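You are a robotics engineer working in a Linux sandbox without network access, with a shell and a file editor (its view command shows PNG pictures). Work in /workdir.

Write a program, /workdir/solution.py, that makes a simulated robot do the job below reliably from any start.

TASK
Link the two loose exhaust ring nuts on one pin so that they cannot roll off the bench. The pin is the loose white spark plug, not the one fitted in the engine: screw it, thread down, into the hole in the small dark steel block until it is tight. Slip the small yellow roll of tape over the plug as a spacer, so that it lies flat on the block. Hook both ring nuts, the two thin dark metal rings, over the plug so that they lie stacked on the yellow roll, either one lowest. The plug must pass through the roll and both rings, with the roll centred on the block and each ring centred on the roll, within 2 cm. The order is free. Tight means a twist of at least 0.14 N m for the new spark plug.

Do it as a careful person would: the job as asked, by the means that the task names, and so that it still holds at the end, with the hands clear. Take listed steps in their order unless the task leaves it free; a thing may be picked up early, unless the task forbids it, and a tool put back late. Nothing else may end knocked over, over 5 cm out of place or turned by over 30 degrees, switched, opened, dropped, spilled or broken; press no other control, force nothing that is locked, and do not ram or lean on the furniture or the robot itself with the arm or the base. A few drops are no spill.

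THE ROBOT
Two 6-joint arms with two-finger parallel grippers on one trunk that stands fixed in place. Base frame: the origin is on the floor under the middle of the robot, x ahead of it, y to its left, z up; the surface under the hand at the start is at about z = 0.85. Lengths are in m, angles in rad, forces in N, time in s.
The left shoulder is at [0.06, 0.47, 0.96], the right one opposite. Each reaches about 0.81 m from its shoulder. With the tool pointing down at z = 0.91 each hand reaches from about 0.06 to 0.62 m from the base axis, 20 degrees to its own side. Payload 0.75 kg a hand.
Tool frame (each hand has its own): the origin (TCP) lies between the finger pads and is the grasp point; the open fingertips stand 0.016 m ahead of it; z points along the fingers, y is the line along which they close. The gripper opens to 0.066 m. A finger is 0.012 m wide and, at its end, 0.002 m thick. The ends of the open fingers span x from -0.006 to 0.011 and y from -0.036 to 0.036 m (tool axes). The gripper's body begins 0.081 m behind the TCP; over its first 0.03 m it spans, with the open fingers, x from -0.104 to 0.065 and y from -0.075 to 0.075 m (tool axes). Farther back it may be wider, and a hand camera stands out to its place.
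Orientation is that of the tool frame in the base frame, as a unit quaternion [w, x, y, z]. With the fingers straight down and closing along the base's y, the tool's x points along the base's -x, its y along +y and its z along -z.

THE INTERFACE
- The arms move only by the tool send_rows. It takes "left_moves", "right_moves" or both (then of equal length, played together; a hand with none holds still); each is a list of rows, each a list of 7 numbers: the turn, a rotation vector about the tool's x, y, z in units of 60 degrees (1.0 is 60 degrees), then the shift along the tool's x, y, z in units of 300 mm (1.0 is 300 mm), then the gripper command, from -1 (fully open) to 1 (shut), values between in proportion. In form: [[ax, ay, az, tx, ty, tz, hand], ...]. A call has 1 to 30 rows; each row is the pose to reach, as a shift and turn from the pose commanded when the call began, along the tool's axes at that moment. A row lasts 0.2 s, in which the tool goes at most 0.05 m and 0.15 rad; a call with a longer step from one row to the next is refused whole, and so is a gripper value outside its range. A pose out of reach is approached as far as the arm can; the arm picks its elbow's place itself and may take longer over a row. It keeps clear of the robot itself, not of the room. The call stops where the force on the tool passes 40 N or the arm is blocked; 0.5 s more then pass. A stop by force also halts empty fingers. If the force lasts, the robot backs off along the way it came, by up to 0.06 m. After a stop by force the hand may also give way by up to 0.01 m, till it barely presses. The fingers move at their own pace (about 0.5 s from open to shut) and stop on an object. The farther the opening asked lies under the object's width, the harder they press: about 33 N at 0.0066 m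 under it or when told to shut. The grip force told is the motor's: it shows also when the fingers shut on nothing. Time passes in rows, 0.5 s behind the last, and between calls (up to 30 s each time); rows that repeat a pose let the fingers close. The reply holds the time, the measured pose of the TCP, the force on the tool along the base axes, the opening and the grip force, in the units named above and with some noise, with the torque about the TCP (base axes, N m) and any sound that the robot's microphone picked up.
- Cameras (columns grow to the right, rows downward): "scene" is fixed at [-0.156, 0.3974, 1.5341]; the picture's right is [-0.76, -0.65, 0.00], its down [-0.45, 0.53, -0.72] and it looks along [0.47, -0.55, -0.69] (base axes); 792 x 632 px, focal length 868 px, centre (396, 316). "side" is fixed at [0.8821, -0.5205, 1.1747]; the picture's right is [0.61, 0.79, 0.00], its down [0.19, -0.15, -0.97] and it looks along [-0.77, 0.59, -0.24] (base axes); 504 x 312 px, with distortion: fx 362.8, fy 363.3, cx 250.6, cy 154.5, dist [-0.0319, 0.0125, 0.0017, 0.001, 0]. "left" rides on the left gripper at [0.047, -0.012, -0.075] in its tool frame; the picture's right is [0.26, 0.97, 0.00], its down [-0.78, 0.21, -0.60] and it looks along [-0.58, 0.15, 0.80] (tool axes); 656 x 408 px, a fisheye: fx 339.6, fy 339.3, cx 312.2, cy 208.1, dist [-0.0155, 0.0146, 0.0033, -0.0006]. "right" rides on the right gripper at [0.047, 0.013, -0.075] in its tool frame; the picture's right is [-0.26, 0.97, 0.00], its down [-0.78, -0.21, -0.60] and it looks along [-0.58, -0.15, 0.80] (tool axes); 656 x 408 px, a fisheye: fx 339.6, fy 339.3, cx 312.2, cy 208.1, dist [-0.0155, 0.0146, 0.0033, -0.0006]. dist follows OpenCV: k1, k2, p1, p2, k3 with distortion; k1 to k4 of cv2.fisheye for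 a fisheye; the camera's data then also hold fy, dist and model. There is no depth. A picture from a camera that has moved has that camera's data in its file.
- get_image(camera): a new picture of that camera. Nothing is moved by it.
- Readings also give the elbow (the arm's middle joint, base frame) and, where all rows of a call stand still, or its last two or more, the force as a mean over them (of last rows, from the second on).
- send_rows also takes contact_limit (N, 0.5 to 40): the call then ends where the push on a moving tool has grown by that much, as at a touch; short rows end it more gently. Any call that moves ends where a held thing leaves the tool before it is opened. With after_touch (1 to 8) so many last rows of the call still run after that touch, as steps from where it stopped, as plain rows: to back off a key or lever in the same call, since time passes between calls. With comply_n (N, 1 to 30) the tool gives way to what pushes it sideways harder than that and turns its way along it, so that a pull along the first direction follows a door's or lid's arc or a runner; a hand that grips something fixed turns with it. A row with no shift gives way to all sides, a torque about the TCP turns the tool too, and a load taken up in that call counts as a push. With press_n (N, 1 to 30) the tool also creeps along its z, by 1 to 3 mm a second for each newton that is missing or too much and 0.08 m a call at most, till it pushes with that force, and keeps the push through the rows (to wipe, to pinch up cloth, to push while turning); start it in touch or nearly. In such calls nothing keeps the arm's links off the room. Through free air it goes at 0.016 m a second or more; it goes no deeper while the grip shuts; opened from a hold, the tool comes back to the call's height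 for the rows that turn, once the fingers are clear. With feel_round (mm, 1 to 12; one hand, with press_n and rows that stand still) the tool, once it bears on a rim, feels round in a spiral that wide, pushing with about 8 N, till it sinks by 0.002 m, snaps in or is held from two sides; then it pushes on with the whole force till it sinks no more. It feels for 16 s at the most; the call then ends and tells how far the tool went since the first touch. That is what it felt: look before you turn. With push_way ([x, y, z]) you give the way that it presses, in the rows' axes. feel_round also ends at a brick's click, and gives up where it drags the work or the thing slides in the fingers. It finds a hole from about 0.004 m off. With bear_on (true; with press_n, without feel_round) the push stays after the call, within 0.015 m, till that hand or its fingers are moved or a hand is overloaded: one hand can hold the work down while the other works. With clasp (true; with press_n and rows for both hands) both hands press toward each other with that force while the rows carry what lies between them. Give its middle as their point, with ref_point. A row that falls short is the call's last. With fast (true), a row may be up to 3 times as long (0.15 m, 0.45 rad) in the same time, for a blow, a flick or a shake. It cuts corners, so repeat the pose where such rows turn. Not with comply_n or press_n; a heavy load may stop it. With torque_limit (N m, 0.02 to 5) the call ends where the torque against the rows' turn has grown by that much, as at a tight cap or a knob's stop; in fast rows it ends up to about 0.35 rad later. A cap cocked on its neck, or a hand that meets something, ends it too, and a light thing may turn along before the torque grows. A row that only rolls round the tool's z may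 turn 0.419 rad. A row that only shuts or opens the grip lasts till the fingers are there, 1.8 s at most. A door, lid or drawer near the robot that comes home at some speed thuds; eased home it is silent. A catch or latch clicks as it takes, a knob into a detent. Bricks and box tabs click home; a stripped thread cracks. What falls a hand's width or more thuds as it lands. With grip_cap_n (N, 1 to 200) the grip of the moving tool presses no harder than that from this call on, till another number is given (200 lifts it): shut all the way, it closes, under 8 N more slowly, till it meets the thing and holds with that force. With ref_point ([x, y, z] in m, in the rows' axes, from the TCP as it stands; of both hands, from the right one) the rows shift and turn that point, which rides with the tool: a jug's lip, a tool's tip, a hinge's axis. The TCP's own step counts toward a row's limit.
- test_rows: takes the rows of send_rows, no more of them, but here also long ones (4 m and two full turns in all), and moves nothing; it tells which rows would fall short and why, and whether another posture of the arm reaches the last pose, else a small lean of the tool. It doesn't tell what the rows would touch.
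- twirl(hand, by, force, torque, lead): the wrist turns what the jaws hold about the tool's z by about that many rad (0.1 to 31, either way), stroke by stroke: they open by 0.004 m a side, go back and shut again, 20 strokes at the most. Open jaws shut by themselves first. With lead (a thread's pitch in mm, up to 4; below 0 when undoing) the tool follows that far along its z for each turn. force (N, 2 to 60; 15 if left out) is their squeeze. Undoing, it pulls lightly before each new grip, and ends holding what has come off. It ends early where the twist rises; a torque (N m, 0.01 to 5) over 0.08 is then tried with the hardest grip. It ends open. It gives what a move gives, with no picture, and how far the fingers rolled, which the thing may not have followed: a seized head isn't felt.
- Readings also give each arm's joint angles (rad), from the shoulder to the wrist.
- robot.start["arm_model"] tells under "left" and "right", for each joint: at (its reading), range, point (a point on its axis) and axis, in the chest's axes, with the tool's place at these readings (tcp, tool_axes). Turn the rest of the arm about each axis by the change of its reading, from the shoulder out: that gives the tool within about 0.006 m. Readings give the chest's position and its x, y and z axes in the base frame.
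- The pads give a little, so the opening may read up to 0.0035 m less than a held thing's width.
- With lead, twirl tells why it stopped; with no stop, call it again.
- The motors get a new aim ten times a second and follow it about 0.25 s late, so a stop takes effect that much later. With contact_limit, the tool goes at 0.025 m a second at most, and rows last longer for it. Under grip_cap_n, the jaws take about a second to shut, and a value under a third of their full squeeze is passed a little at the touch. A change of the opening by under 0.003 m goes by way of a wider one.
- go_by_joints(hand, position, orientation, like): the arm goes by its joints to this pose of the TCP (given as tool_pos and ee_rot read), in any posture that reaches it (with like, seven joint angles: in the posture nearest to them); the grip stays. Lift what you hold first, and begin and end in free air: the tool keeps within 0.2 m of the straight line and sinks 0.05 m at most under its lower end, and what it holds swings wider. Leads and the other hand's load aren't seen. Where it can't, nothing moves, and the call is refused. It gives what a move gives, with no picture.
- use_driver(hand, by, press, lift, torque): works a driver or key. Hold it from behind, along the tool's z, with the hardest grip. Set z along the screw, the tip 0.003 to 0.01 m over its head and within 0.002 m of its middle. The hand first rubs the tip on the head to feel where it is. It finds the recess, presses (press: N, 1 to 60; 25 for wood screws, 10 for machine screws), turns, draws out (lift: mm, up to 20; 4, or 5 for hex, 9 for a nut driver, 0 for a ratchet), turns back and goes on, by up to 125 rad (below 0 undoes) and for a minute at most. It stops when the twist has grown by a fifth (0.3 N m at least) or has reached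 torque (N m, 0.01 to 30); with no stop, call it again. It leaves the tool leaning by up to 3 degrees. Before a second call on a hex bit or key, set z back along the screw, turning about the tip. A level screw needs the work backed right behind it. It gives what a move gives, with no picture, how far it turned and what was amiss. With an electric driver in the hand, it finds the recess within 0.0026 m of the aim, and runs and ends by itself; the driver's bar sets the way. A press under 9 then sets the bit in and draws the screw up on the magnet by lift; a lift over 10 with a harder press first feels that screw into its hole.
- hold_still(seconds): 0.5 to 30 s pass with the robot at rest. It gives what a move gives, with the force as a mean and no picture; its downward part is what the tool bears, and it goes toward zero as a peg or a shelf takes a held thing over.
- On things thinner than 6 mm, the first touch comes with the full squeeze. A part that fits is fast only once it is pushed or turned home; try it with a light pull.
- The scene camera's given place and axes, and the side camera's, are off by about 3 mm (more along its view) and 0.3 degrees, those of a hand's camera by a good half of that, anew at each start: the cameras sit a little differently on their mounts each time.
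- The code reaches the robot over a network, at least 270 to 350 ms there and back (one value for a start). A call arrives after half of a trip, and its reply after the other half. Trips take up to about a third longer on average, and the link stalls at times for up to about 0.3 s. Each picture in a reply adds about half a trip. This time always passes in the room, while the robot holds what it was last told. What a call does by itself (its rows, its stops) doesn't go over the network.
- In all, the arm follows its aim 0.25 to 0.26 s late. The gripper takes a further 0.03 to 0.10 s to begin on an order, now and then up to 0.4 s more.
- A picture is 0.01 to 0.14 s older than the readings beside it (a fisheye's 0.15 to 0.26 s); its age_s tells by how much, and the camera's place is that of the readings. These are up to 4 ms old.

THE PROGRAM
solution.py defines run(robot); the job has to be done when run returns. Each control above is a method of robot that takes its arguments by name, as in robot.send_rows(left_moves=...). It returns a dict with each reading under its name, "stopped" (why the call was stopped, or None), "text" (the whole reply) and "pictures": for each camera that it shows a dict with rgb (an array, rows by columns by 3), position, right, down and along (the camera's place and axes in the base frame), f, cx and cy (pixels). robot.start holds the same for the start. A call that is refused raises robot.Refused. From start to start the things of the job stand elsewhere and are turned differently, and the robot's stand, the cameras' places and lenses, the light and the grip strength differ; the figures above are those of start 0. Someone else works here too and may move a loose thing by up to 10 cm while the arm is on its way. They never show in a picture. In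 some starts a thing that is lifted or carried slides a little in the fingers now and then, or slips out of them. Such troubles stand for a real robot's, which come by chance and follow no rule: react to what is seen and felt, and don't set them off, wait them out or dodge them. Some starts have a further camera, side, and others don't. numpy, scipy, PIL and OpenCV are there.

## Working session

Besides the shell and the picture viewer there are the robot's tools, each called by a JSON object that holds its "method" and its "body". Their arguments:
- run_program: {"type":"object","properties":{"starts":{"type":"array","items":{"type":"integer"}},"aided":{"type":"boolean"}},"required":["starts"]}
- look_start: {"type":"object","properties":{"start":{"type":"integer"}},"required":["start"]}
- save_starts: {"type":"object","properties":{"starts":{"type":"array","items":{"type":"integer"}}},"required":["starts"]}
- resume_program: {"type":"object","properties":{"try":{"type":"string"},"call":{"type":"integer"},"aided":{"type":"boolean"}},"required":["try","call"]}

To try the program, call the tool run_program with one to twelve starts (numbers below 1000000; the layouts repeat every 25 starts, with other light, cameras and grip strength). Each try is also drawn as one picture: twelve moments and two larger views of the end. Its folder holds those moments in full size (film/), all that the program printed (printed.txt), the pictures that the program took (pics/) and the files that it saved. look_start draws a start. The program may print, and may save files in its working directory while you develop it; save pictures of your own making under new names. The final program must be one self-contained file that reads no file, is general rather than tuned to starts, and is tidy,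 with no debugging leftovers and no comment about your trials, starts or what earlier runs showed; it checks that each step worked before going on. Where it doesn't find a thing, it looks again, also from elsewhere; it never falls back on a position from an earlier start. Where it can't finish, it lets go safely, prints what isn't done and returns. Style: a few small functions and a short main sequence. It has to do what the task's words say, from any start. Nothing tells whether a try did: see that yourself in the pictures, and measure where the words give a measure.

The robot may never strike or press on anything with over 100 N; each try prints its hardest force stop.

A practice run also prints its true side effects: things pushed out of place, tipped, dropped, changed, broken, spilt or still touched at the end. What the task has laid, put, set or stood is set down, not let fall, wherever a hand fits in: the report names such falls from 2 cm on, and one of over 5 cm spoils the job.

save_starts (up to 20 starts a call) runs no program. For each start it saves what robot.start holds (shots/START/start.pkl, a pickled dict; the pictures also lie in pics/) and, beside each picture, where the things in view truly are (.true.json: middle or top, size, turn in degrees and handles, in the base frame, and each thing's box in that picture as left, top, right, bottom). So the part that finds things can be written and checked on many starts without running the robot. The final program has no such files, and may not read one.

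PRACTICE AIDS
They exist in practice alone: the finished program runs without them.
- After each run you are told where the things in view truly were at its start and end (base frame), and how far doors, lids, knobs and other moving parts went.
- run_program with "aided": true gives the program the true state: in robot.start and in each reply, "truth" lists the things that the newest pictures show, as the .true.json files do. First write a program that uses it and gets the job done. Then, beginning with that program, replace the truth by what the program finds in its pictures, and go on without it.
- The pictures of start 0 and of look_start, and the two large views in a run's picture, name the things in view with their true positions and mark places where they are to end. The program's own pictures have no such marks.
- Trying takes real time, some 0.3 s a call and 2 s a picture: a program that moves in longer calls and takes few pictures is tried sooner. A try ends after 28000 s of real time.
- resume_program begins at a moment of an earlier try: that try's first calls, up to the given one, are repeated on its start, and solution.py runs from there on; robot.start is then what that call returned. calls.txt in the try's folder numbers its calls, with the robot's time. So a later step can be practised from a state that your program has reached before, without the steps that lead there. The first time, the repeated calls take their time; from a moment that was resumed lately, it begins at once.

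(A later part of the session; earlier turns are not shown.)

```bash
cd /workdir/dev; wc -l p1_core.py p2_see.py p3_map.py p4_plan.py p5_do.py dbg.py devwrap.py lib.py mk.sh; cat mk.sh; cat p1_core.py
```

```text
  300 p1_core.py
   94 p2_see.py
   41 p3_map.py
  176 p4_plan.py
  374 p5_do.py
   26 dbg.py
   19 devwrap.py
   38 lib.py
    1 mk.sh
 1069 total
cd /workdir/dev; cat p1_core.py p2_see.py p3_map.py p4_plan.py p5_do.py dbg.py $1 devwrap.py > ../solution.py; python3 -m py_compile ../solution.py && echo built
import cv2
import numpy as np
from scipy import ndimage
from scipy.optimize import least_squares
from scipy.spatial.transform import Rotation

BENCH = 0.85
PAPER = BENCH + 0.0005
UP = np.array([0.0, 0.0, 1.0])
CELL, TILE = 0.006, 0.06
ROOM = [np.arange(low, high, CELL) for low, high in ((0.21, 0.78), (-0.5, 0.5), (0.835, 1.17))]
JAW = 0.066
JOINTS = [0, 1, 3, 4, 5, 6]
FRICTION = np.array([2.0, 13.0, 6.0, 2.0, 3.0, 3.0]) * 1e-3
STIFFNESS = np.array([170.0, 270.0, 440.0, 50.0, 125.0, 15.0])
FINGER = np.array([[7, 0, 17], [-5, 0, 17], [7, 3, 17], [8, 45, -22], [-18, 8, -50], [22, 12, -50], [22, 45, -50],
                   [-25, 14, -75], [-25, 60, -75], [10, 14, -75]]) * 1e-3
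BODY = [((-0.04, 0, 0.04), np.linspace(-0.075, 0.075, 5), (-0.081, -0.11)), ((-0.104, -0.07, 0.065), (-0.05, 0, 0.05), (-0.081, -0.15)),
        ((-0.04, 0.04), (-0.04, 0.04), (-0.19, -0.23))]
LEANS, HEADINGS = np.array([0, 10, 20, 30, 38, 45]), np.arange(-130, 131, 10)
BOWS = np.array([[0, 0, 0], [0, 0, 0.03], [-0.03, 0, 0.05], [-0.06, 0, 0.02], [-0.06, 0, 0.08], [-0.1, 0, 0.12]])
TOO_RISKY = 40
PITCH, SEAT, MOUTH = 0.00125, BENCH + 0.0075, BENCH + 0.02
PRESS, TIGHT = 20, 0.17
ATTEMPTS = 10
PARK = {"left": np.array([0.16, 0.36, 1.16]), "right": np.array([0.2, -0.4, 1.12])}
SURVEY = {"left": [(0.24, 0.27, 1.12, 0, 0), (0.28, 0.21, 1.11, 0, 0), (0.24, 0.15, 1.10, 0, 0), (0.28, 0.09, 1.08, 0, 0),
                   (0.24, 0.03, 1.07, 0, 0), (0.30, 0.04, 1.03, -45, 25), (0.29, 0.10, 1.05, -100, 0),
                   (0.29, 0.10, 1.06, -40, -10), (0.26, 0.10, 1.07, 45, 0), (0.26, 0.12, 1.03, 0, 30)],
          "right": [(0.24, -0.34, 1.10, 0, 0), (0.29, -0.29, 1.10, 0, 0), (0.24, -0.23, 1.10, 0, 0), (0.29, -0.17, 1.09, 0, 0),
                    (0.24, -0.11, 1.09, 0, 0), (0.27, -0.05, 1.07, 0, 0), (0.31, -0.12, 1.03, 45, 25), (0.31, -0.22, 1.03, 100, 0),
                    (0.31, -0.22, 1.03, 40, -15), (0.31, -0.22, 1.03, -55, 0), (0.28, -0.24, 1.02, 0, 30)]}
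ERROR_SIZE = np.repeat([0.05, 0.008, 0.004, 0.003, 0.002], [6, 3, 3, 3, 3])


class Setback(Exception):
    """A step did not go as planned and has to be begun anew."""


# ---------------------------------------------------------------- geometry

def turn(vector):
    return Rotation.from_rotvec(vector).as_matrix()


def turn_vector(matrix):
    return Rotation.from_matrix(matrix).as_rotvec()


def unit(v):
    return v / np.linalg.norm(v, axis=-1, keepdims=True)


def apply(matrix, v):
    return (matrix @ v[..., None])[..., 0]


def attitude(heading, lean):
    """Tool axes for fingers that point down, leaning toward the heading (degrees)."""
    return Rotation.from_euler("ZY", np.stack(np.broadcast_arrays(heading, 180 - lean), -1), degrees=True).as_matrix()


# ---------------------------------------------------------------- arm

class Arm:
    """One arm, moved by where it truly is: its readings corrected by self.error."""

    def __init__(self, robot, side):
        self.robot, self.side, self.sign = robot, side, 1 if side == "left" else -1
        model = robot.start["arm_model"][side]
        chest = np.array(robot.start["chest position"])
        self.at, self.range, axes, points = (np.array(model[k])[JOINTS] for k in ("at", "range", "axis", "point"))
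        self.axes, self.points, self.tcp = unit(axes), points + chest, model["tcp"] + chest
        self.tool = turn(turn_vector(np.transpose(model["tool_axes"])))
        self.shoulder = self.points[1]
        self.error = np.zeros(len(ERROR_SIZE))
        self.read(robot.start)
        self.command, self.bias, self.opening, self.rows, self.held = self.q.copy(), np.zeros(6), JAW, [], None
        axes, place = camera_frame(robot.start["pictures"][side])
        self.mount = self.tool.T @ axes, self.tool.T @ (place - self.tcp)

    def chain(self, q, error):
        """Tool axes, TCP and Jacobian at joint readings q (one set or many)."""
        R = turn(error[9:12])
        t = self.shoulder - R @ self.shoulder + error[6:9]
        axes, points = [], []
        for k in range(6):
            axes.append(R @ self.axes[k])
            points.append(R @ self.points[k] + t)
            R = R @ turn(np.multiply.outer(q[..., k] + error[k] - self.at[k], self.axes[k]))
            t = points[k] - R @ self.points[k]
        p = R @ self.tcp + t
        columns = [np.concatenate(np.broadcast_arrays(a, np.cross(a, p - c)), -1) for a, c in zip(axes, points)]
        return R @ self.tool, p, np.stack(columns, -1)

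    def pose(self, q=None):
        return self.chain(self.q if q is None else q, self.error)[:2]

    def nominal(self, q):
        return self.chain(q, 0 * self.error)[:2]

    def solve(self, R, p, q, error=None):
        """Joint readings near q that bring the tool to R, p (one pose or many)."""
        q = np.zeros(np.shape(p)[:-1] + (6,)) + q
        for _ in range(40):
            R1, p1, J = self.chain(q, self.error if error is None else error)
            miss = np.concatenate([turn_vector(R @ R1.swapaxes(-1, -2)), p - p1], -1)
            if abs(miss).max() < 1e-5:
                break
            Jt = J.swapaxes(-1, -2)
            step = np.linalg.solve(Jt @ J + 1e-5 * np.eye(6), Jt @ miss[..., None])[..., 0]
            q = q + step / np.maximum(1, abs(step).max(-1, keepdims=True) / 0.4)
        return q

    def read(self, reply):
        self.reply, self.gap = reply, reply[self.side + "_finger_gap"]
        q = np.array(reply[self.side + "_joint angles"])[JOINTS]
        _, p, J = self.chain(q, 0 * self.error)
        J = J[3:]
        self.q = q + J.T @ np.linalg.solve(J @ J.T + 0.02 * np.eye(3), reply[self.side + "_tool_pos"] - p)

    def plan(self, path, opening=None, press=0):
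        """Add rows through joint positions. Commands lead each joint by its friction, and by a push downward."""
        if not self.rows:
            self.aim, self.way = self.q, np.zeros(6)
        self.opening = self.opening if opening is None else opening
        for target in path:
            going = abs(target - self.aim) > 1e-3
            self.way = np.where(going, np.sign(target - self.aim), self.way)
            self.aim = np.where(going, target, self.aim)
            push = -press * self.chain(target, self.error)[2][5] / STIFFNESS
            lead = np.where(self.way == 0, np.sign(push), self.way) * FRICTION + push
            ends = np.array([self.rows[-1][0] if self.rows else self.command, target + self.bias + lead])
            R, p = self.nominal(ends)
            longest_turn = 0.4 if np.allclose(ends[0, :5], ends[1, :5], atol=1e-6) else 0.135
            steps = max(np.linalg.norm(p[1] - p[0]) / 0.04, np.linalg.norm(turn_vector(R[0].T @ R[1])) / longest_turn)
            self.rows += [(command, self.opening) for command in np.linspace(*ends, int(steps) + 2)[1:]]

    def go(self, free=True, **options):
        """Send the planned rows. Moves in free air show how far the joints sag."""
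        rows, self.rows = self.rows, []
        for k in range(0, len(rows), 30):
            commands, openings = map(np.array, zip(*rows[k:k + 30]))
            R0, p0 = self.nominal(self.command)
            R, p = self.nominal(commands)
            moves = np.c_[turn_vector(R0.T @ R) / np.radians(60), (p - p0) @ R0 / 0.3, 1 - 2 * openings / JAW]
            self.read(self.robot.send_rows(**{self.side + "_moves": moves.tolist()}, **options))
            self.command = self.q.copy() if self.reply["stopped"] else commands[-1]
            if self.held and self.gap < 0.005:
                lost, self.held = self.held, None
                raise Setback(f"the {lost.name} has slipped out of the fingers")
            if self.reply["stopped"]:
                raise Setback(self.reply["stopped"])
        if free:
            offset = self.command - self.q
            held = np.clip(self.bias, offset - FRICTION, offset + FRICTION)
            self.bias = np.where(self.way != 0, offset - self.way * FRICTION, held)

    def line(self, R, p, step=0.02):
        """Joint positions along the straight way to R, p from the end of the planned rows, with a rest at its end."""
        q = self.aim if self.rows else self.q
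        R0, p0 = self.pose(q)
        w = turn_vector(R @ R0.T)
        share = np.linspace(0, 1, int(max(np.linalg.norm(p - p0) / step, np.linalg.norm(w) / 0.1)) + 2)[1:, None]
        path = self.solve(turn(w * share) @ R0, p0 + (p - p0) * share, q)
        return [*path, path[-1]]

    def move(self, R, p, step=0.02):
        self.plan(self.line(R, p, step))
        self.go()

    def miss(self, R, p):
        axes, place = self.pose()
        return max(np.linalg.norm((place - p) * [1, 1, 0.6]), np.linalg.norm(turn_vector(axes @ R.T)) / 12)

    def settle(self, R, p, within=0.001, step=0.02):
        """Move to R, p and correct what friction leaves."""
        for _ in range(6):
            if self.miss(R, p) > within:
                self.move(R, p, step)
        if self.miss(R, p) > within + 0.003:
            raise Setback("the hand is held up")

    def grip(self, opening, **options):
        self.plan([self.q])
        self.plan([self.q], opening)
        self.go(free=False, **options)

    def look(self):
        return Shot(self, self.robot.get_image(camera=self.side)["pictures"][self.side])

    def camera(self, q, error):
        R, p, _ = self.chain(q, error)
        return R @ turn(error[12:15]) @ self.mount[0], p + R @ (self.mount[1] + error[15:18])


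# ---------------------------------------------------------------- pictures

def camera_frame(picture):
    axes = np.column_stack([picture["right"], picture["down"], picture["along"]])
    return turn(turn_vector(axes)), np.array(picture["position"], float)


class Shot:
    """A picture from a hand's fisheye camera, with the place it was taken from."""

    def __init__(self, arm, picture):
        self.arm, self.rgb = arm, picture["rgb"]
        self.focal = np.float32([picture["f"], picture["fy"]])
        self.centre = np.float32([picture["cx"], picture["cy"]])
        self.dist = np.float32([*picture["dist"][::-1], 1])
        axes, place = camera_frame(picture)
        R = axes @ arm.mount[0].T
        self.q = arm.solve(R, place - R @ arm.mount[1], arm.q, 0 * arm.error)
        self.place()
        self.tone = np.log(cv2.GaussianBlur(self.rgb.astype(np.float32), (0, 0), 0.7) + 12)
        R, p = arm.pose(self.q)
        for side in (1, -1):
            edges = np.linspace(FINGER[:, None], FINGER, 5).reshape(-1, 3) + [0, arm.gap / 2, 0]
            outline = cv2.convexHull(self.pixels(p + edges * [1, side, 1] @ R.T).astype(np.int32))
            cv2.fillPoly(self.tone, [outline], (np.nan,) * 3)
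        self.grey = self.tone.mean(-1)

    def place(self):
        self.R, self.p = self.arm.camera(self.q, self.arm.error)

    def pixels(self, points):
        x, y, z = (self.R.T @ (points - self.p).reshape(-1, 3).T).astype(np.float32)
        r = np.sqrt(x * x + y * y) + 1e-9
        angle = np.arctan2(r, z)
        scale = angle * np.polyval(self.dist, angle * angle) / r
        return np.stack([v * scale * f + c for v, f, c in zip((x, y), self.focal, self.centre)], -1).reshape(*points.shape[:-1], 2)

    def sample(self, image, points):
        return pick(image, self.pixels(points))


def pick(image, uv):
    """The image's values at the pixels uv; nan outside of it."""
    values = cv2.remap(image, uv.reshape(-1, *uv.shape[-2:]), None, cv2.INTER_LINEAR, borderValue=(np.nan,) * 4)
    return values.reshape(uv.shape[:-1] + image.shape[2:])


def bench_grid(low, high, step, z):
    x, y = np.meshgrid(np.arange(low[0], high[0], step), np.arange(low[1], high[1], step))
    return np.stack([x, y, np.full_like(x, z)], -1)


# ---------------------------------------------------------------- calibration

def bench_marks(shot):
    """Spots of print on the white pages: their places, their rays in the camera, their looks."""
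    step, low = 0.0008, shot.p[:2] - 0.3
    flat = shot.sample(shot.tone, bench_grid(low, low + 0.6, step, PAPER))
    flat = np.clip(np.nan_to_num(np.exp(flat.min(-1)) - 12), 0, 255).astype(np.uint8)
    white = cv2.dilate(flat, np.ones((9, 9))) > 0.7 * np.percentile(flat, 99)
    white = cv2.morphologyEx(white.astype(np.uint8), cv2.MORPH_OPEN, np.ones((41, 41)))
    keys, looks = cv2.SIFT_create(1500, contrastThreshold=0.01).detectAndCompute(flat, white)
    places = np.array([[*(low + step * np.array(k.pt)), PAPER] for k in keys]).reshape(-1, 3)
    return places, unit((places - shot.p) @ shot.R), looks


def common_marks(a, b):
    """The rays, in each of two pictures, of the marks that both show flat on the bench."""
    pairs = cv2.BFMatcher().knnMatch(a[2], b[2], k=2) if min(len(a[0]), len(b[0])) > 1 else []
    i, j = np.array([(m.queryIdx, m.trainIdx) for m, n in pairs if m.distance < 0.8 * n.distance], int).reshape(-1, 2).T
    near = np.linalg.norm(a[0][i] - b[0][j], axis=1) < 0.08
    i, j = i[near], j[near]
    flat = cv2.findHomography(a[0][i, :2], b[0][j, :2], cv2.RANSAC, 0.001)[1] if len(i) > 15 else None
    keep = np.flatnonzero(flat) if flat is not None and flat.sum() > 15 else np.zeros(0, int)
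    keep = keep[::len(keep) // 50 + 1]
    return a[1][i[keep]], b[1][j[keep]]


def calibrate(arms, shots):
    """Fit the arms' errors so that all pictures agree on the bench; tells the misfit in pixels."""
    marks = [bench_marks(s) for s in shots]
    links = [(i, j, *common_marks(marks[i], marks[j])) for i in range(len(shots)) for j in range(i)]
    first, second = (np.concatenate([np.full(len(link[2]), link[k]) for link in links]) for k in (0, 1))
    ray1, ray2 = (np.concatenate([link[k] for link in links]) for k in (2, 3))
    joints = np.array([s.q for s in shots])

    def misfit(x):
        R, p = np.zeros((len(shots), 3, 3)), np.zeros((len(shots), 3))
        for arm, error in zip(arms, x.reshape(len(arms), -1) * ERROR_SIZE):
            own = np.array([s.arm is arm for s in shots])
            R[own], p[own] = arm.camera(joints[own], error)
        ray = apply(R[first], ray1)
        mark = p[first] + ray * ((PAPER - p[first, 2]) / ray[:, 2])[:, None]
        return (unit(mark - p[second]) - apply(R[second], ray2)) * shots[0].focal[0]

    x = np.concatenate([arm.error / ERROR_SIZE for arm in arms])
    for scale in (20, 3, 1, 0.6, 0.6):
        weight = 1 / np.sqrt(1 + (misfit(x) ** 2).sum(1, keepdims=True) / scale ** 2)
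        x = least_squares(lambda x: np.r_[(misfit(x) * weight).ravel(), x], x, max_nfev=3).x
    for arm, error in zip(arms, x.reshape(len(arms), -1) * ERROR_SIZE):
        arm.error = error
    for shot in shots:
        shot.place()
    return np.median(np.linalg.norm(misfit(x), axis=1))
```

```bash
cd /workdir/dev; cat p2_see.py; cat p3_map.py
```

```text
# ---------------------------------------------------------------- finding things

def arcs(radius, height, pieces, start=0, end=360):
    """Stretches of a circle round a thing's axis (mm), counted from the side that faces the camera."""
    angle = np.radians(start + (end - start) * (np.arange(pieces * 4) + 0.5) / (pieces * 4)).reshape(-1, 4)
    return np.stack(np.broadcast_arrays(radius * np.cos(angle), radius * np.sin(angle), height), -1)


def edges(corners, pieces):
    along = (np.arange(pieces * 4) + 0.5)[:, None] / (pieces * 4)
    lines = [a + along * (b - a) for a, b in zip(np.array(corners), np.array(corners[1:]))]
    return np.reshape(lines, (-1, 4, 3))


def flanks(radius, low, high, pieces=1):
    """The two sides of a cylinder as the camera sees them."""
    return np.vstack([edges([(0, side * radius, low), (0, side * radius, high)], pieces) for side in (1, -1)])


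class Shape:
    """How a thing looks, about the middle of its foot: its outline, its plain faces and its dark parts."""

    def __init__(self, outline, plain=(), dark=(), axis=UP, foot=0 * UP):
        self.points = np.vstack([*outline, *plain, *dark]) * 1e-3
        kinds = np.repeat([0, 1, 2], [sum(map(len, part)) for part in (outline, plain, dark)])
        self.outline, self.plain, self.dark = kinds == 0, kinds == 1, kinds == 2
        self.axis, self.foot = axis, foot


PLUG_LOOKS = ([flanks(7, 1, 12), flanks(11, 21, 29), arcs(6.3, 33.4, 2, -80, 80), flanks(6.2, 35, 45), flanks(5.5, 49, 59),
               arcs(5.6, 61.7, 4), arcs(2.3, 63.7, 1, -70, 70), flanks(2.9, 69, 71), arcs(2.3, 73, 3)],
              [arcs(6.2, 39, 2, -50, 50), arcs(5.5, 51, 2, -50, 50), edges([(6, 0, 36), (5.5, 0, 58)], 2)],
              [arcs(7.7, 31, 2, -80, 80), arcs(1, 73, 1)])
TOPPLED = turn([0, -np.pi / 2, 0])
PLUG = Shape(*PLUG_LOOKS)
LYING_PLUG = Shape(*PLUG_LOOKS, TOPPLED[:, 2], np.array([0.042, 0, 0.0105]))
HOLE = Shape([arcs(7.1, 22, 8)], [arcs(14, 22, 4), arcs(22, 22, 6)], [arcs(3.5, 22, 2)])
TAPE = Shape([arcs(30.8, 19, 6, 90, 270), arcs(20.2, 19, 8), arcs(17.5, 19, 8), arcs(30.8, 0, 4, -80, 80)], [arcs(25.5, 19, 6)])
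RING = Shape([arcs(21.5, 8, 6, 90, 270), arcs(18, 8, 6, -90, 90), arcs(21.5, 0, 6, -90, 90), arcs(18, 0, 5, 110, 250)])


def match(shape, shots, R, p, reach):
    """How well (up to 1) the pictures show the shape at each of the poses R, p, give or take reach pixels."""
    total, seen, count = np.zeros(len(p)), np.zeros(len(p)), shape.outline.sum()
    for shot in shots:
        shown = np.flatnonzero((abs(shot.pixels(p) - shot.centre) < shot.centre + 40).all(1) & (np.linalg.norm(p - shot.p, axis=1) < 0.45))
        if len(shown) == 0:
            continue
        axis, foot = np.broadcast_to(R @ shape.axis, p.shape)[shown], (p + R @ shape.foot)[shown]
        across = unit(np.cross(axis, shot.p - foot))
        uv = shot.pixels(shape.points.reshape(-1, 3) @ np.stack([np.cross(across, axis), across, axis], 1) + foot[:, None])
        uv = np.ascontiguousarray(uv.reshape(len(shown), -1, 4, 2).transpose(2, 1, 0, 3))
        along = np.gradient(uv.view(np.complex64), axis=0) + np.float32(1e-6)
        normal = (along * (1j * reach / abs(along))).view(np.float32)
        steps = pick(shot.tone, uv + normal) - pick(shot.tone, uv - normal)
        step, noise = (v @ np.ones(3, np.float32) for v in (steps.mean(0) ** 2, steps.var(0)))
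        edge = step / (step + 0.04 + 3 * noise)
        total[shown] += np.nansum(edge[shape.outline], 0) - np.nansum(edge[shape.plain], 0)
        seen[shown] += np.isfinite(edge[shape.outline]).sum(0)
        if shape.dark.any():
            plain, dark = (pick(shot.grey, uv[:, part]).mean((0, 1)) for part in (shape.plain, shape.dark))
            total[shown] += 0.4 * count * np.nan_to_num((plain - dark) / 0.7).clip(-1, 1)
            seen[shown] += 0.4 * count * np.isfinite(plain - dark)
    return total / (seen + 0.3 * count)


def fit(shape, shots, R, p, shift, tilt=(0, 0, 0), axes=np.eye(3), about=0.0):
    """The best pose near R, p and its match. Shift and tilt say how far off it may be along and about the axes."""
    random, usual, kept = np.random.default_rng(0), np.r_[shift, tilt], np.zeros((1, 6))
    for spread, reach, count in ((1, 3, 40), (0.5, 2.5, 20), (0.3, 2, 10), (0.2, 1.5, 5), (0.12, 1.5, 2), (0.06, 1.5, 1)):
        x = np.vstack([kept, np.repeat(kept, 480 // len(kept), 0) + spread * usual * random.standard_normal((480, 6))])
        Rs = turn(x[:, 3:] @ axes.T) @ R
        ps = p + x[:, :3] @ axes.T + about * (R[:, 2] - Rs[..., 2])
        scores = match(shape, shots, Rs, ps, reach)
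        best = np.argsort(0.002 * ((x / (usual + 1e-9)) ** 2).sum(1) - scores)[:count]
        kept = x[best]
    return Rs[best[0]], ps[best[0]], scores[best[0]]


def search(thing, shots, tiles, levels, taken):
    """The likeliest pose, and its match, of a thing on one of the tiles and levels, away from places that are taken."""
    found = []
    for level in levels:
        cells = bench_grid((-TILE / 2,) * 2, (TILE / 2,) * 2, 0.0025, level).reshape(-1, 3)
        for x, y in tiles:
            places = cells + [x, y, 0]
            free = (np.linalg.norm((places[:, None] - np.reshape(taken, (-1, 3))) * [1, 1, 4], axis=-1) > 0.025).all(1)
            for R in turn(np.outer(thing.headings, UP)):
                scores = match(thing.shape, shots, R, places, 3) * free
                found.append((scores.max(), R, places[scores.argmax()]))
    likeliest = sorted(found, key=lambda f: -f[0])[:5]
    return max((fit(thing.shape, shots, R, p, (0.0015, 0.0015, 0), thing.play) for _, R, p in likeliest), key=lambda f: f[2])


# ---------------------------------------------------------------- what stands on the bench

def surface_points(shot, shots):
    """Points of the surfaces in a picture: at the depths where the nearest other pictures clearly show the same."""
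    others = sorted((s for s in shots if np.linalg.norm(s.p - shot.p) > 0.03), key=lambda s: np.linalg.norm(s.p - shot.p))[:4]
    slopes = np.stack(np.meshgrid(np.arange(-0.95, 0.95, 0.008), np.arange(-0.6, 0.6, 0.008)), -1)
    angle = np.linalg.norm(slopes, axis=-1, keepdims=True)
    rays = np.dstack([slopes * np.sinc(angle / np.pi), np.cos(angle)]) @ shot.R.T
    depths = 1 / np.linspace(1 / 0.1, 1 / 0.6, 80)

    def mean(image):
        return cv2.GaussianBlur(image, (7, 7), 3)

    def patches(view, depth):
        image = view.sample(view.grey, shot.p + rays * depth)
        return image, mean(image), np.sqrt(mean(image ** 2) - mean(image) ** 2 + 5e-4)

    own, own_mean, own_spread = patches(shot, 1)
    scores = []
    for depth in depths:
        alike = [(mean(own * image) - own_mean * level) / (own_spread * spread)
                 for image, level, spread in (patches(other, depth) for other in others)]
        scores.append(np.sort(np.nan_to_num(alike), 0)[-2:].mean(0))
    best = np.argmax(scores, 0)
    rival = np.where(abs(np.arange(len(depths))[:, None, None] - best) > 3, scores, 0).max(0)
    clear = np.max(scores, 0) > np.maximum(0.7, rival + 0.15)
    return (shot.p + rays * depths[best][..., None])[clear]


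def height_map(clouds):
    """Heights over the cells of ROOM from points that several pictures agree on; hidden parts count as tall."""
    seen = [np.histogramdd(points, ROOM)[0] > 0 for points in clouds]
    agreed = np.any(seen, 0) & (sum(ndimage.binary_dilation(cells) for cells in seen) > 1)
    pieces = ndimage.label(agreed, np.ones((3, 3, 3)))[0]
    solid = agreed & (np.bincount(pieces.ravel())[pieces] > 40)
    heights = (solid * (ROOM[2][1:] - CELL / 2)).max(-1)
    away, nearest = ndimage.distance_transform_edt(heights == 0, CELL, return_indices=True)
    heights = heights[tuple(nearest)]
    return np.where(heights > BENCH + 0.04, np.minimum(heights + 2 * away, ROOM[2][-8]), heights)
```

```bash
cd /workdir/dev; cat p4_plan.py
```

```text
# ---------------------------------------------------------------- what the robot knows

class Thing:
    """A loose thing: its looks and measures, how the fingers take it, and the pose of its foot (p is None if unknown)."""

    def __init__(self, name, shape, sure, radius, height, hold=None, width=None, opening=None):
        self.name, self.shape, self.sure, self.radius, self.height = name, shape, sure, radius, height
        self.hold, self.width, self.opening = hold, width, opening
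        lies = shape.axis is not UP
        self.headings, self.play = np.radians(np.arange(0, 360, 8) if lies else [0]), (0, 0, 0.07 * lies)
        self.R, self.p = np.eye(3), None


class Job:
    def __init__(self, robot):
        self.arms = [Arm(robot, "left"), Arm(robot, "right")]
        self.block = Thing("block", HOLE, 0.56, 0.046, 0.022)
        self.plug = Thing("plug", PLUG, 0.36, 0.012, 0.073, 0.022, 0.020, 0.040)
        self.fallen = Thing("fallen plug", LYING_PLUG, 0.3, 0.04, 0.022, 0.003, 0.011, 0.03)
        self.tape = Thing("tape", TAPE, 0.36, 0.031, 0.019, 0.005, 0.060, JAW)
        self.rings = [Thing("ring", RING, 0.42, 0.0215, 0.008, 0.0025, 0.042, 0.055) for _ in range(2)]
        self.things = [self.block, self.plug, self.fallen, self.tape, *self.rings]
        self.room, self.tiles, self.plug_home = None, None, None
        self.inserted, self.tight, self.stack = False, False, [self.block]

    def known(self, but=None):
        return [thing for thing in self.things if thing.p is not None and thing is not but]

    def top(self):
        """The middle of the stack's upper face."""
        return self.block.p + sum(thing.height for thing in self.stack) * UP

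    def follow_plug(self):
        height = BENCH
        for thing in self.stack:
            thing.p = np.r_[self.plug.p[:2], height]
            height += thing.height

    def map_room(self, heights):
        """Keep how far each cell of ROOM is from what stands on the bench, leaving out the loose things."""
        cells = np.stack(np.meshgrid(*(edges[1:] - CELL / 2 for edges in ROOM[:2]), indexing="ij"), -1)
        for thing in self.known():
            near = np.linalg.norm(cells - thing.p[:2], axis=-1) < thing.radius + 0.025
            heights = np.where(near & (heights < thing.p[2] + thing.height + 0.025), BENCH, heights)
        solid = (ROOM[2][:-1] < heights[..., None]) & (heights[..., None] > BENCH + 0.022)
        self.room = ndimage.distance_transform_edt(~solid, CELL)


# ---------------------------------------------------------------- choosing poses

def hand_points(arm, opening):
    """Points on the hand and what it holds (tool frame), and the room that each should have."""
    finger = np.linspace(FINGER[:2].mean(0), FINGER, 4)[1:].reshape(-1, 3)
    finger = np.vstack([FINGER[:3], finger]) + [0, opening / 2, 0]
    body = np.vstack([np.stack(np.meshgrid(*box), -1).reshape(-1, 3) for box in BODY])
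    points = [finger, finger * [1, -1, 1]]
    if arm.held:
        points.append(arcs(arm.held.radius, 0, 2).reshape(-1, 3) @ arm.held_R.T + arm.held_p)
    slim = np.vstack(points)
    return np.vstack([slim, body]), np.repeat([0.015, 0.04], [len(slim), len(body)])


def risk(job, arm, R, p, opening, work=None, near=None):
    """Joint positions for tool poses and how risky each is: stretched, twisted, or close to anything but the work."""
    q = arm.solve(R, p, arm.at if near is None else near)
    points, margins = hand_points(arm, opening)
    hand = p[:, None] + points @ R.swapaxes(1, 2)
    wrist = p - 0.2 * R[..., 2]
    forearm = np.linspace(wrist, arm.shoulder, 12, axis=1)[:, :8]
    cells = (np.hstack([hand, forearm]) - [edges[0] for edges in ROOM]) / CELL - 0.5
    room = [ndimage.map_coordinates(job.room, cells.transpose(2, 0, 1), order=1, mode="nearest") / np.r_[margins, [0.08] * 8],
            (hand[:, margins > 0.02, 2] - BENCH) / 0.025, abs(q[:, 4:5]) / 0.4]
    for thing in job.known(but=arm.held):
        if work is None or np.linalg.norm((thing.p - work)[:2]) > 0.015:
            aside = np.linalg.norm((hand - thing.p)[..., :2], axis=-1) - thing.radius
            above = hand[..., 2] - thing.p[2] - thing.height
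            room.append(np.hypot(aside.clip(0), above.clip(0)) / margins)
    stretch = np.linalg.norm(wrist - arm.shoulder, axis=1)
    cost = 16 * np.sqrt(((1 - np.hstack(room)).clip(0) ** 4).sum(1)) + ((stretch - 0.55).clip(0) / 0.025) ** 2 + (q[:, 5] / 1.5) ** 2
    reached = (stretch < 0.6) & (np.linalg.norm(arm.pose(q)[1] - p, axis=1) < 0.001)
    in_range = ((q > arm.range[:, 0] + 0.1) & (q < arm.range[:, 1] - 0.1)).all(1)
    return q, np.where(reached & in_range, cost, np.inf)


def rate(job, arm, work, stations, opening, leans=LEANS, headings=None):
    """Tool axes by lean and heading, and the risk of going with each through its stations round the work."""
    facing = np.degrees(np.arctan2(*(work - arm.shoulder)[1::-1]))
    headings, leans = np.meshgrid(facing + HEADINGS if headings is None else headings, leans)
    R = attitude(headings.ravel(), leans.ravel())
    costs = np.max([risk(job, arm, R, p, opening, work)[1] for p in stations(R)], 0)
    return R.reshape(*leans.shape, 3, 3), costs.reshape(leans.shape) + (leans / 35) ** 2


def safest(choices, doing):
    """The choice with the least risk, which each has as its first entry."""
    cost, *choice = min(choices, key=lambda c: c[0])
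    say("  choice", doing, "cost %.1f" % cost, describe(choice))
    if cost > TOO_RISKY:
        raise Setback(f"no hand can safely {doing}")
    return choice


def sweeps(R, costs, extras):
    """For each lean and each span of headings, at its extra cost: the least risk, and the axes at both ends."""
    for span, extra in extras.items():
        runs = np.lib.stride_tricks.sliding_window_view(costs, span + 1, 1).max(-1) + extra
        yield from ((runs[k, i], R[k, i + span], R[k, i]) for k, i in enumerate(runs.argmin(1)))


def grip_place(R, thing, foot):
    """The TCP at which fingers with the axes R hold the thing that stands at foot."""
    lowest = 0.004 * abs(R[..., 2, 2]) + 0.006 * abs(R[..., 2, 0])
    return foot + np.multiply.outer(thing.hold + lowest, UP) - 0.012 * R[..., 2]


def taking_stations(R, thing):
    """Where the TCP looks at a thing, where it is just short of it, and where it grips."""
    grip = grip_place(R, thing, thing.p)
    ahead = unit(np.cross(R[..., 1], UP))
    return grip - 0.07 * R[..., 2], grip - 0.018 * ahead + 0.008 * UP, grip


def placing_stations(R, job, arm, thing):
    """Where the TCP holds a thing above the block, the plug so that the hole shows, and where it lets go."""
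    if thing is job.plug:
        above = job.top() - R @ [0.022, 0.012 * arm.sign, 0.052]
    else:
        above = grip_place(R, thing, job.block.p + 0.09 * UP)
    return above, grip_place(R, thing, job.top())


def viewing_station(R, job, arm):
    """Where the TCP is when the camera sees the stack at a slant, past the fingers and what they hold."""
    return job.block.p + 0.055 * UP - R @ [0.02, 0.1 * arm.sign, 0.09]


def grips(job, thing):
    """For each arm and lean: the least risk in taking a thing and bringing it to the block, and the axes to take it."""
    for arm in job.arms:
        R, taking = rate(job, arm, thing.p, lambda R: taking_stations(R, thing), thing.opening)
        placing = rate(job, arm, job.block.p, lambda R: placing_stations(R, job, arm, thing), thing.opening)[1]
        yield from ((taking[k].min() + placing[k].min(), arm, R[k, taking[k].argmin()], lean) for k, lean in enumerate(LEANS))


def righting_grips(job, thing):
    """Grips that lean toward the lying plug's thread: the risk, the axes to take it, and those to stand it up again."""
    heading = np.degrees(np.arctan2(thing.R[1, 0], thing.R[0, 0]))
    for arm in job.arms:
        for turned, lean in ((0, 45), (0, 38), (180, -35), (180, -25)):
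            R, taking = rate(job, arm, thing.p, lambda R: taking_stations(R, thing), thing.opening, [lean], [heading + turned])
            axes, placing = rate(job, arm, job.plug_home, lambda R: [job.plug_home + 0.042 * UP - back * R[..., 2] for back in (0.012, 0.08)],
                                 thing.opening, [lean - 90 * np.sign(lean)])
            yield taking.min() + placing.min(), arm, R[0, 0], axes[0, placing.argmin()]


def turning_sweeps(job):
    """For each arm: the risk of turning the plug about, and the axes where a stroke begins and ends."""
    for arm in job.arms:
        R, costs = rate(job, arm, job.plug.p, lambda R: [grip_place(R, job.plug, np.r_[job.plug.p[:2], z]) for z in (SEAT, MOUTH + 0.03)], job.plug.opening)
        for cost, first, last in sweeps(R, costs + 2 * (LEANS[:, None] > 0), {12: 0, 6: 2}):
            yield cost, arm, first, last


def travel(job, arm, R, p, opening=None):
    """Go to R, p by the joints, bowing up and toward the robot as far as that gives more room."""
    share = np.linspace(0, 1, 13)[:, None]
    direct = arm.q + (arm.solve(R, p, arm.at) - arm.q) * share
    axes, places = arm.pose(direct)
    ways = [risk(job, arm, axes, places + np.sin(np.pi * share) * bow, arm.gap, near=direct) for bow in BOWS]
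    best = np.argmin([costs.clip(0, 100).sum() + 30 * np.linalg.norm(bow) for (_, costs), bow in zip(ways, BOWS)])
    say("  travel", arm.side, "bow", best, "risk %.1f" % ways[best][1].max()) if ways[best][1].max() > 8 else None
    path = ways[best][0]
    arm.plan([*path[1:], path[-1]], opening)
    arm.go()
```

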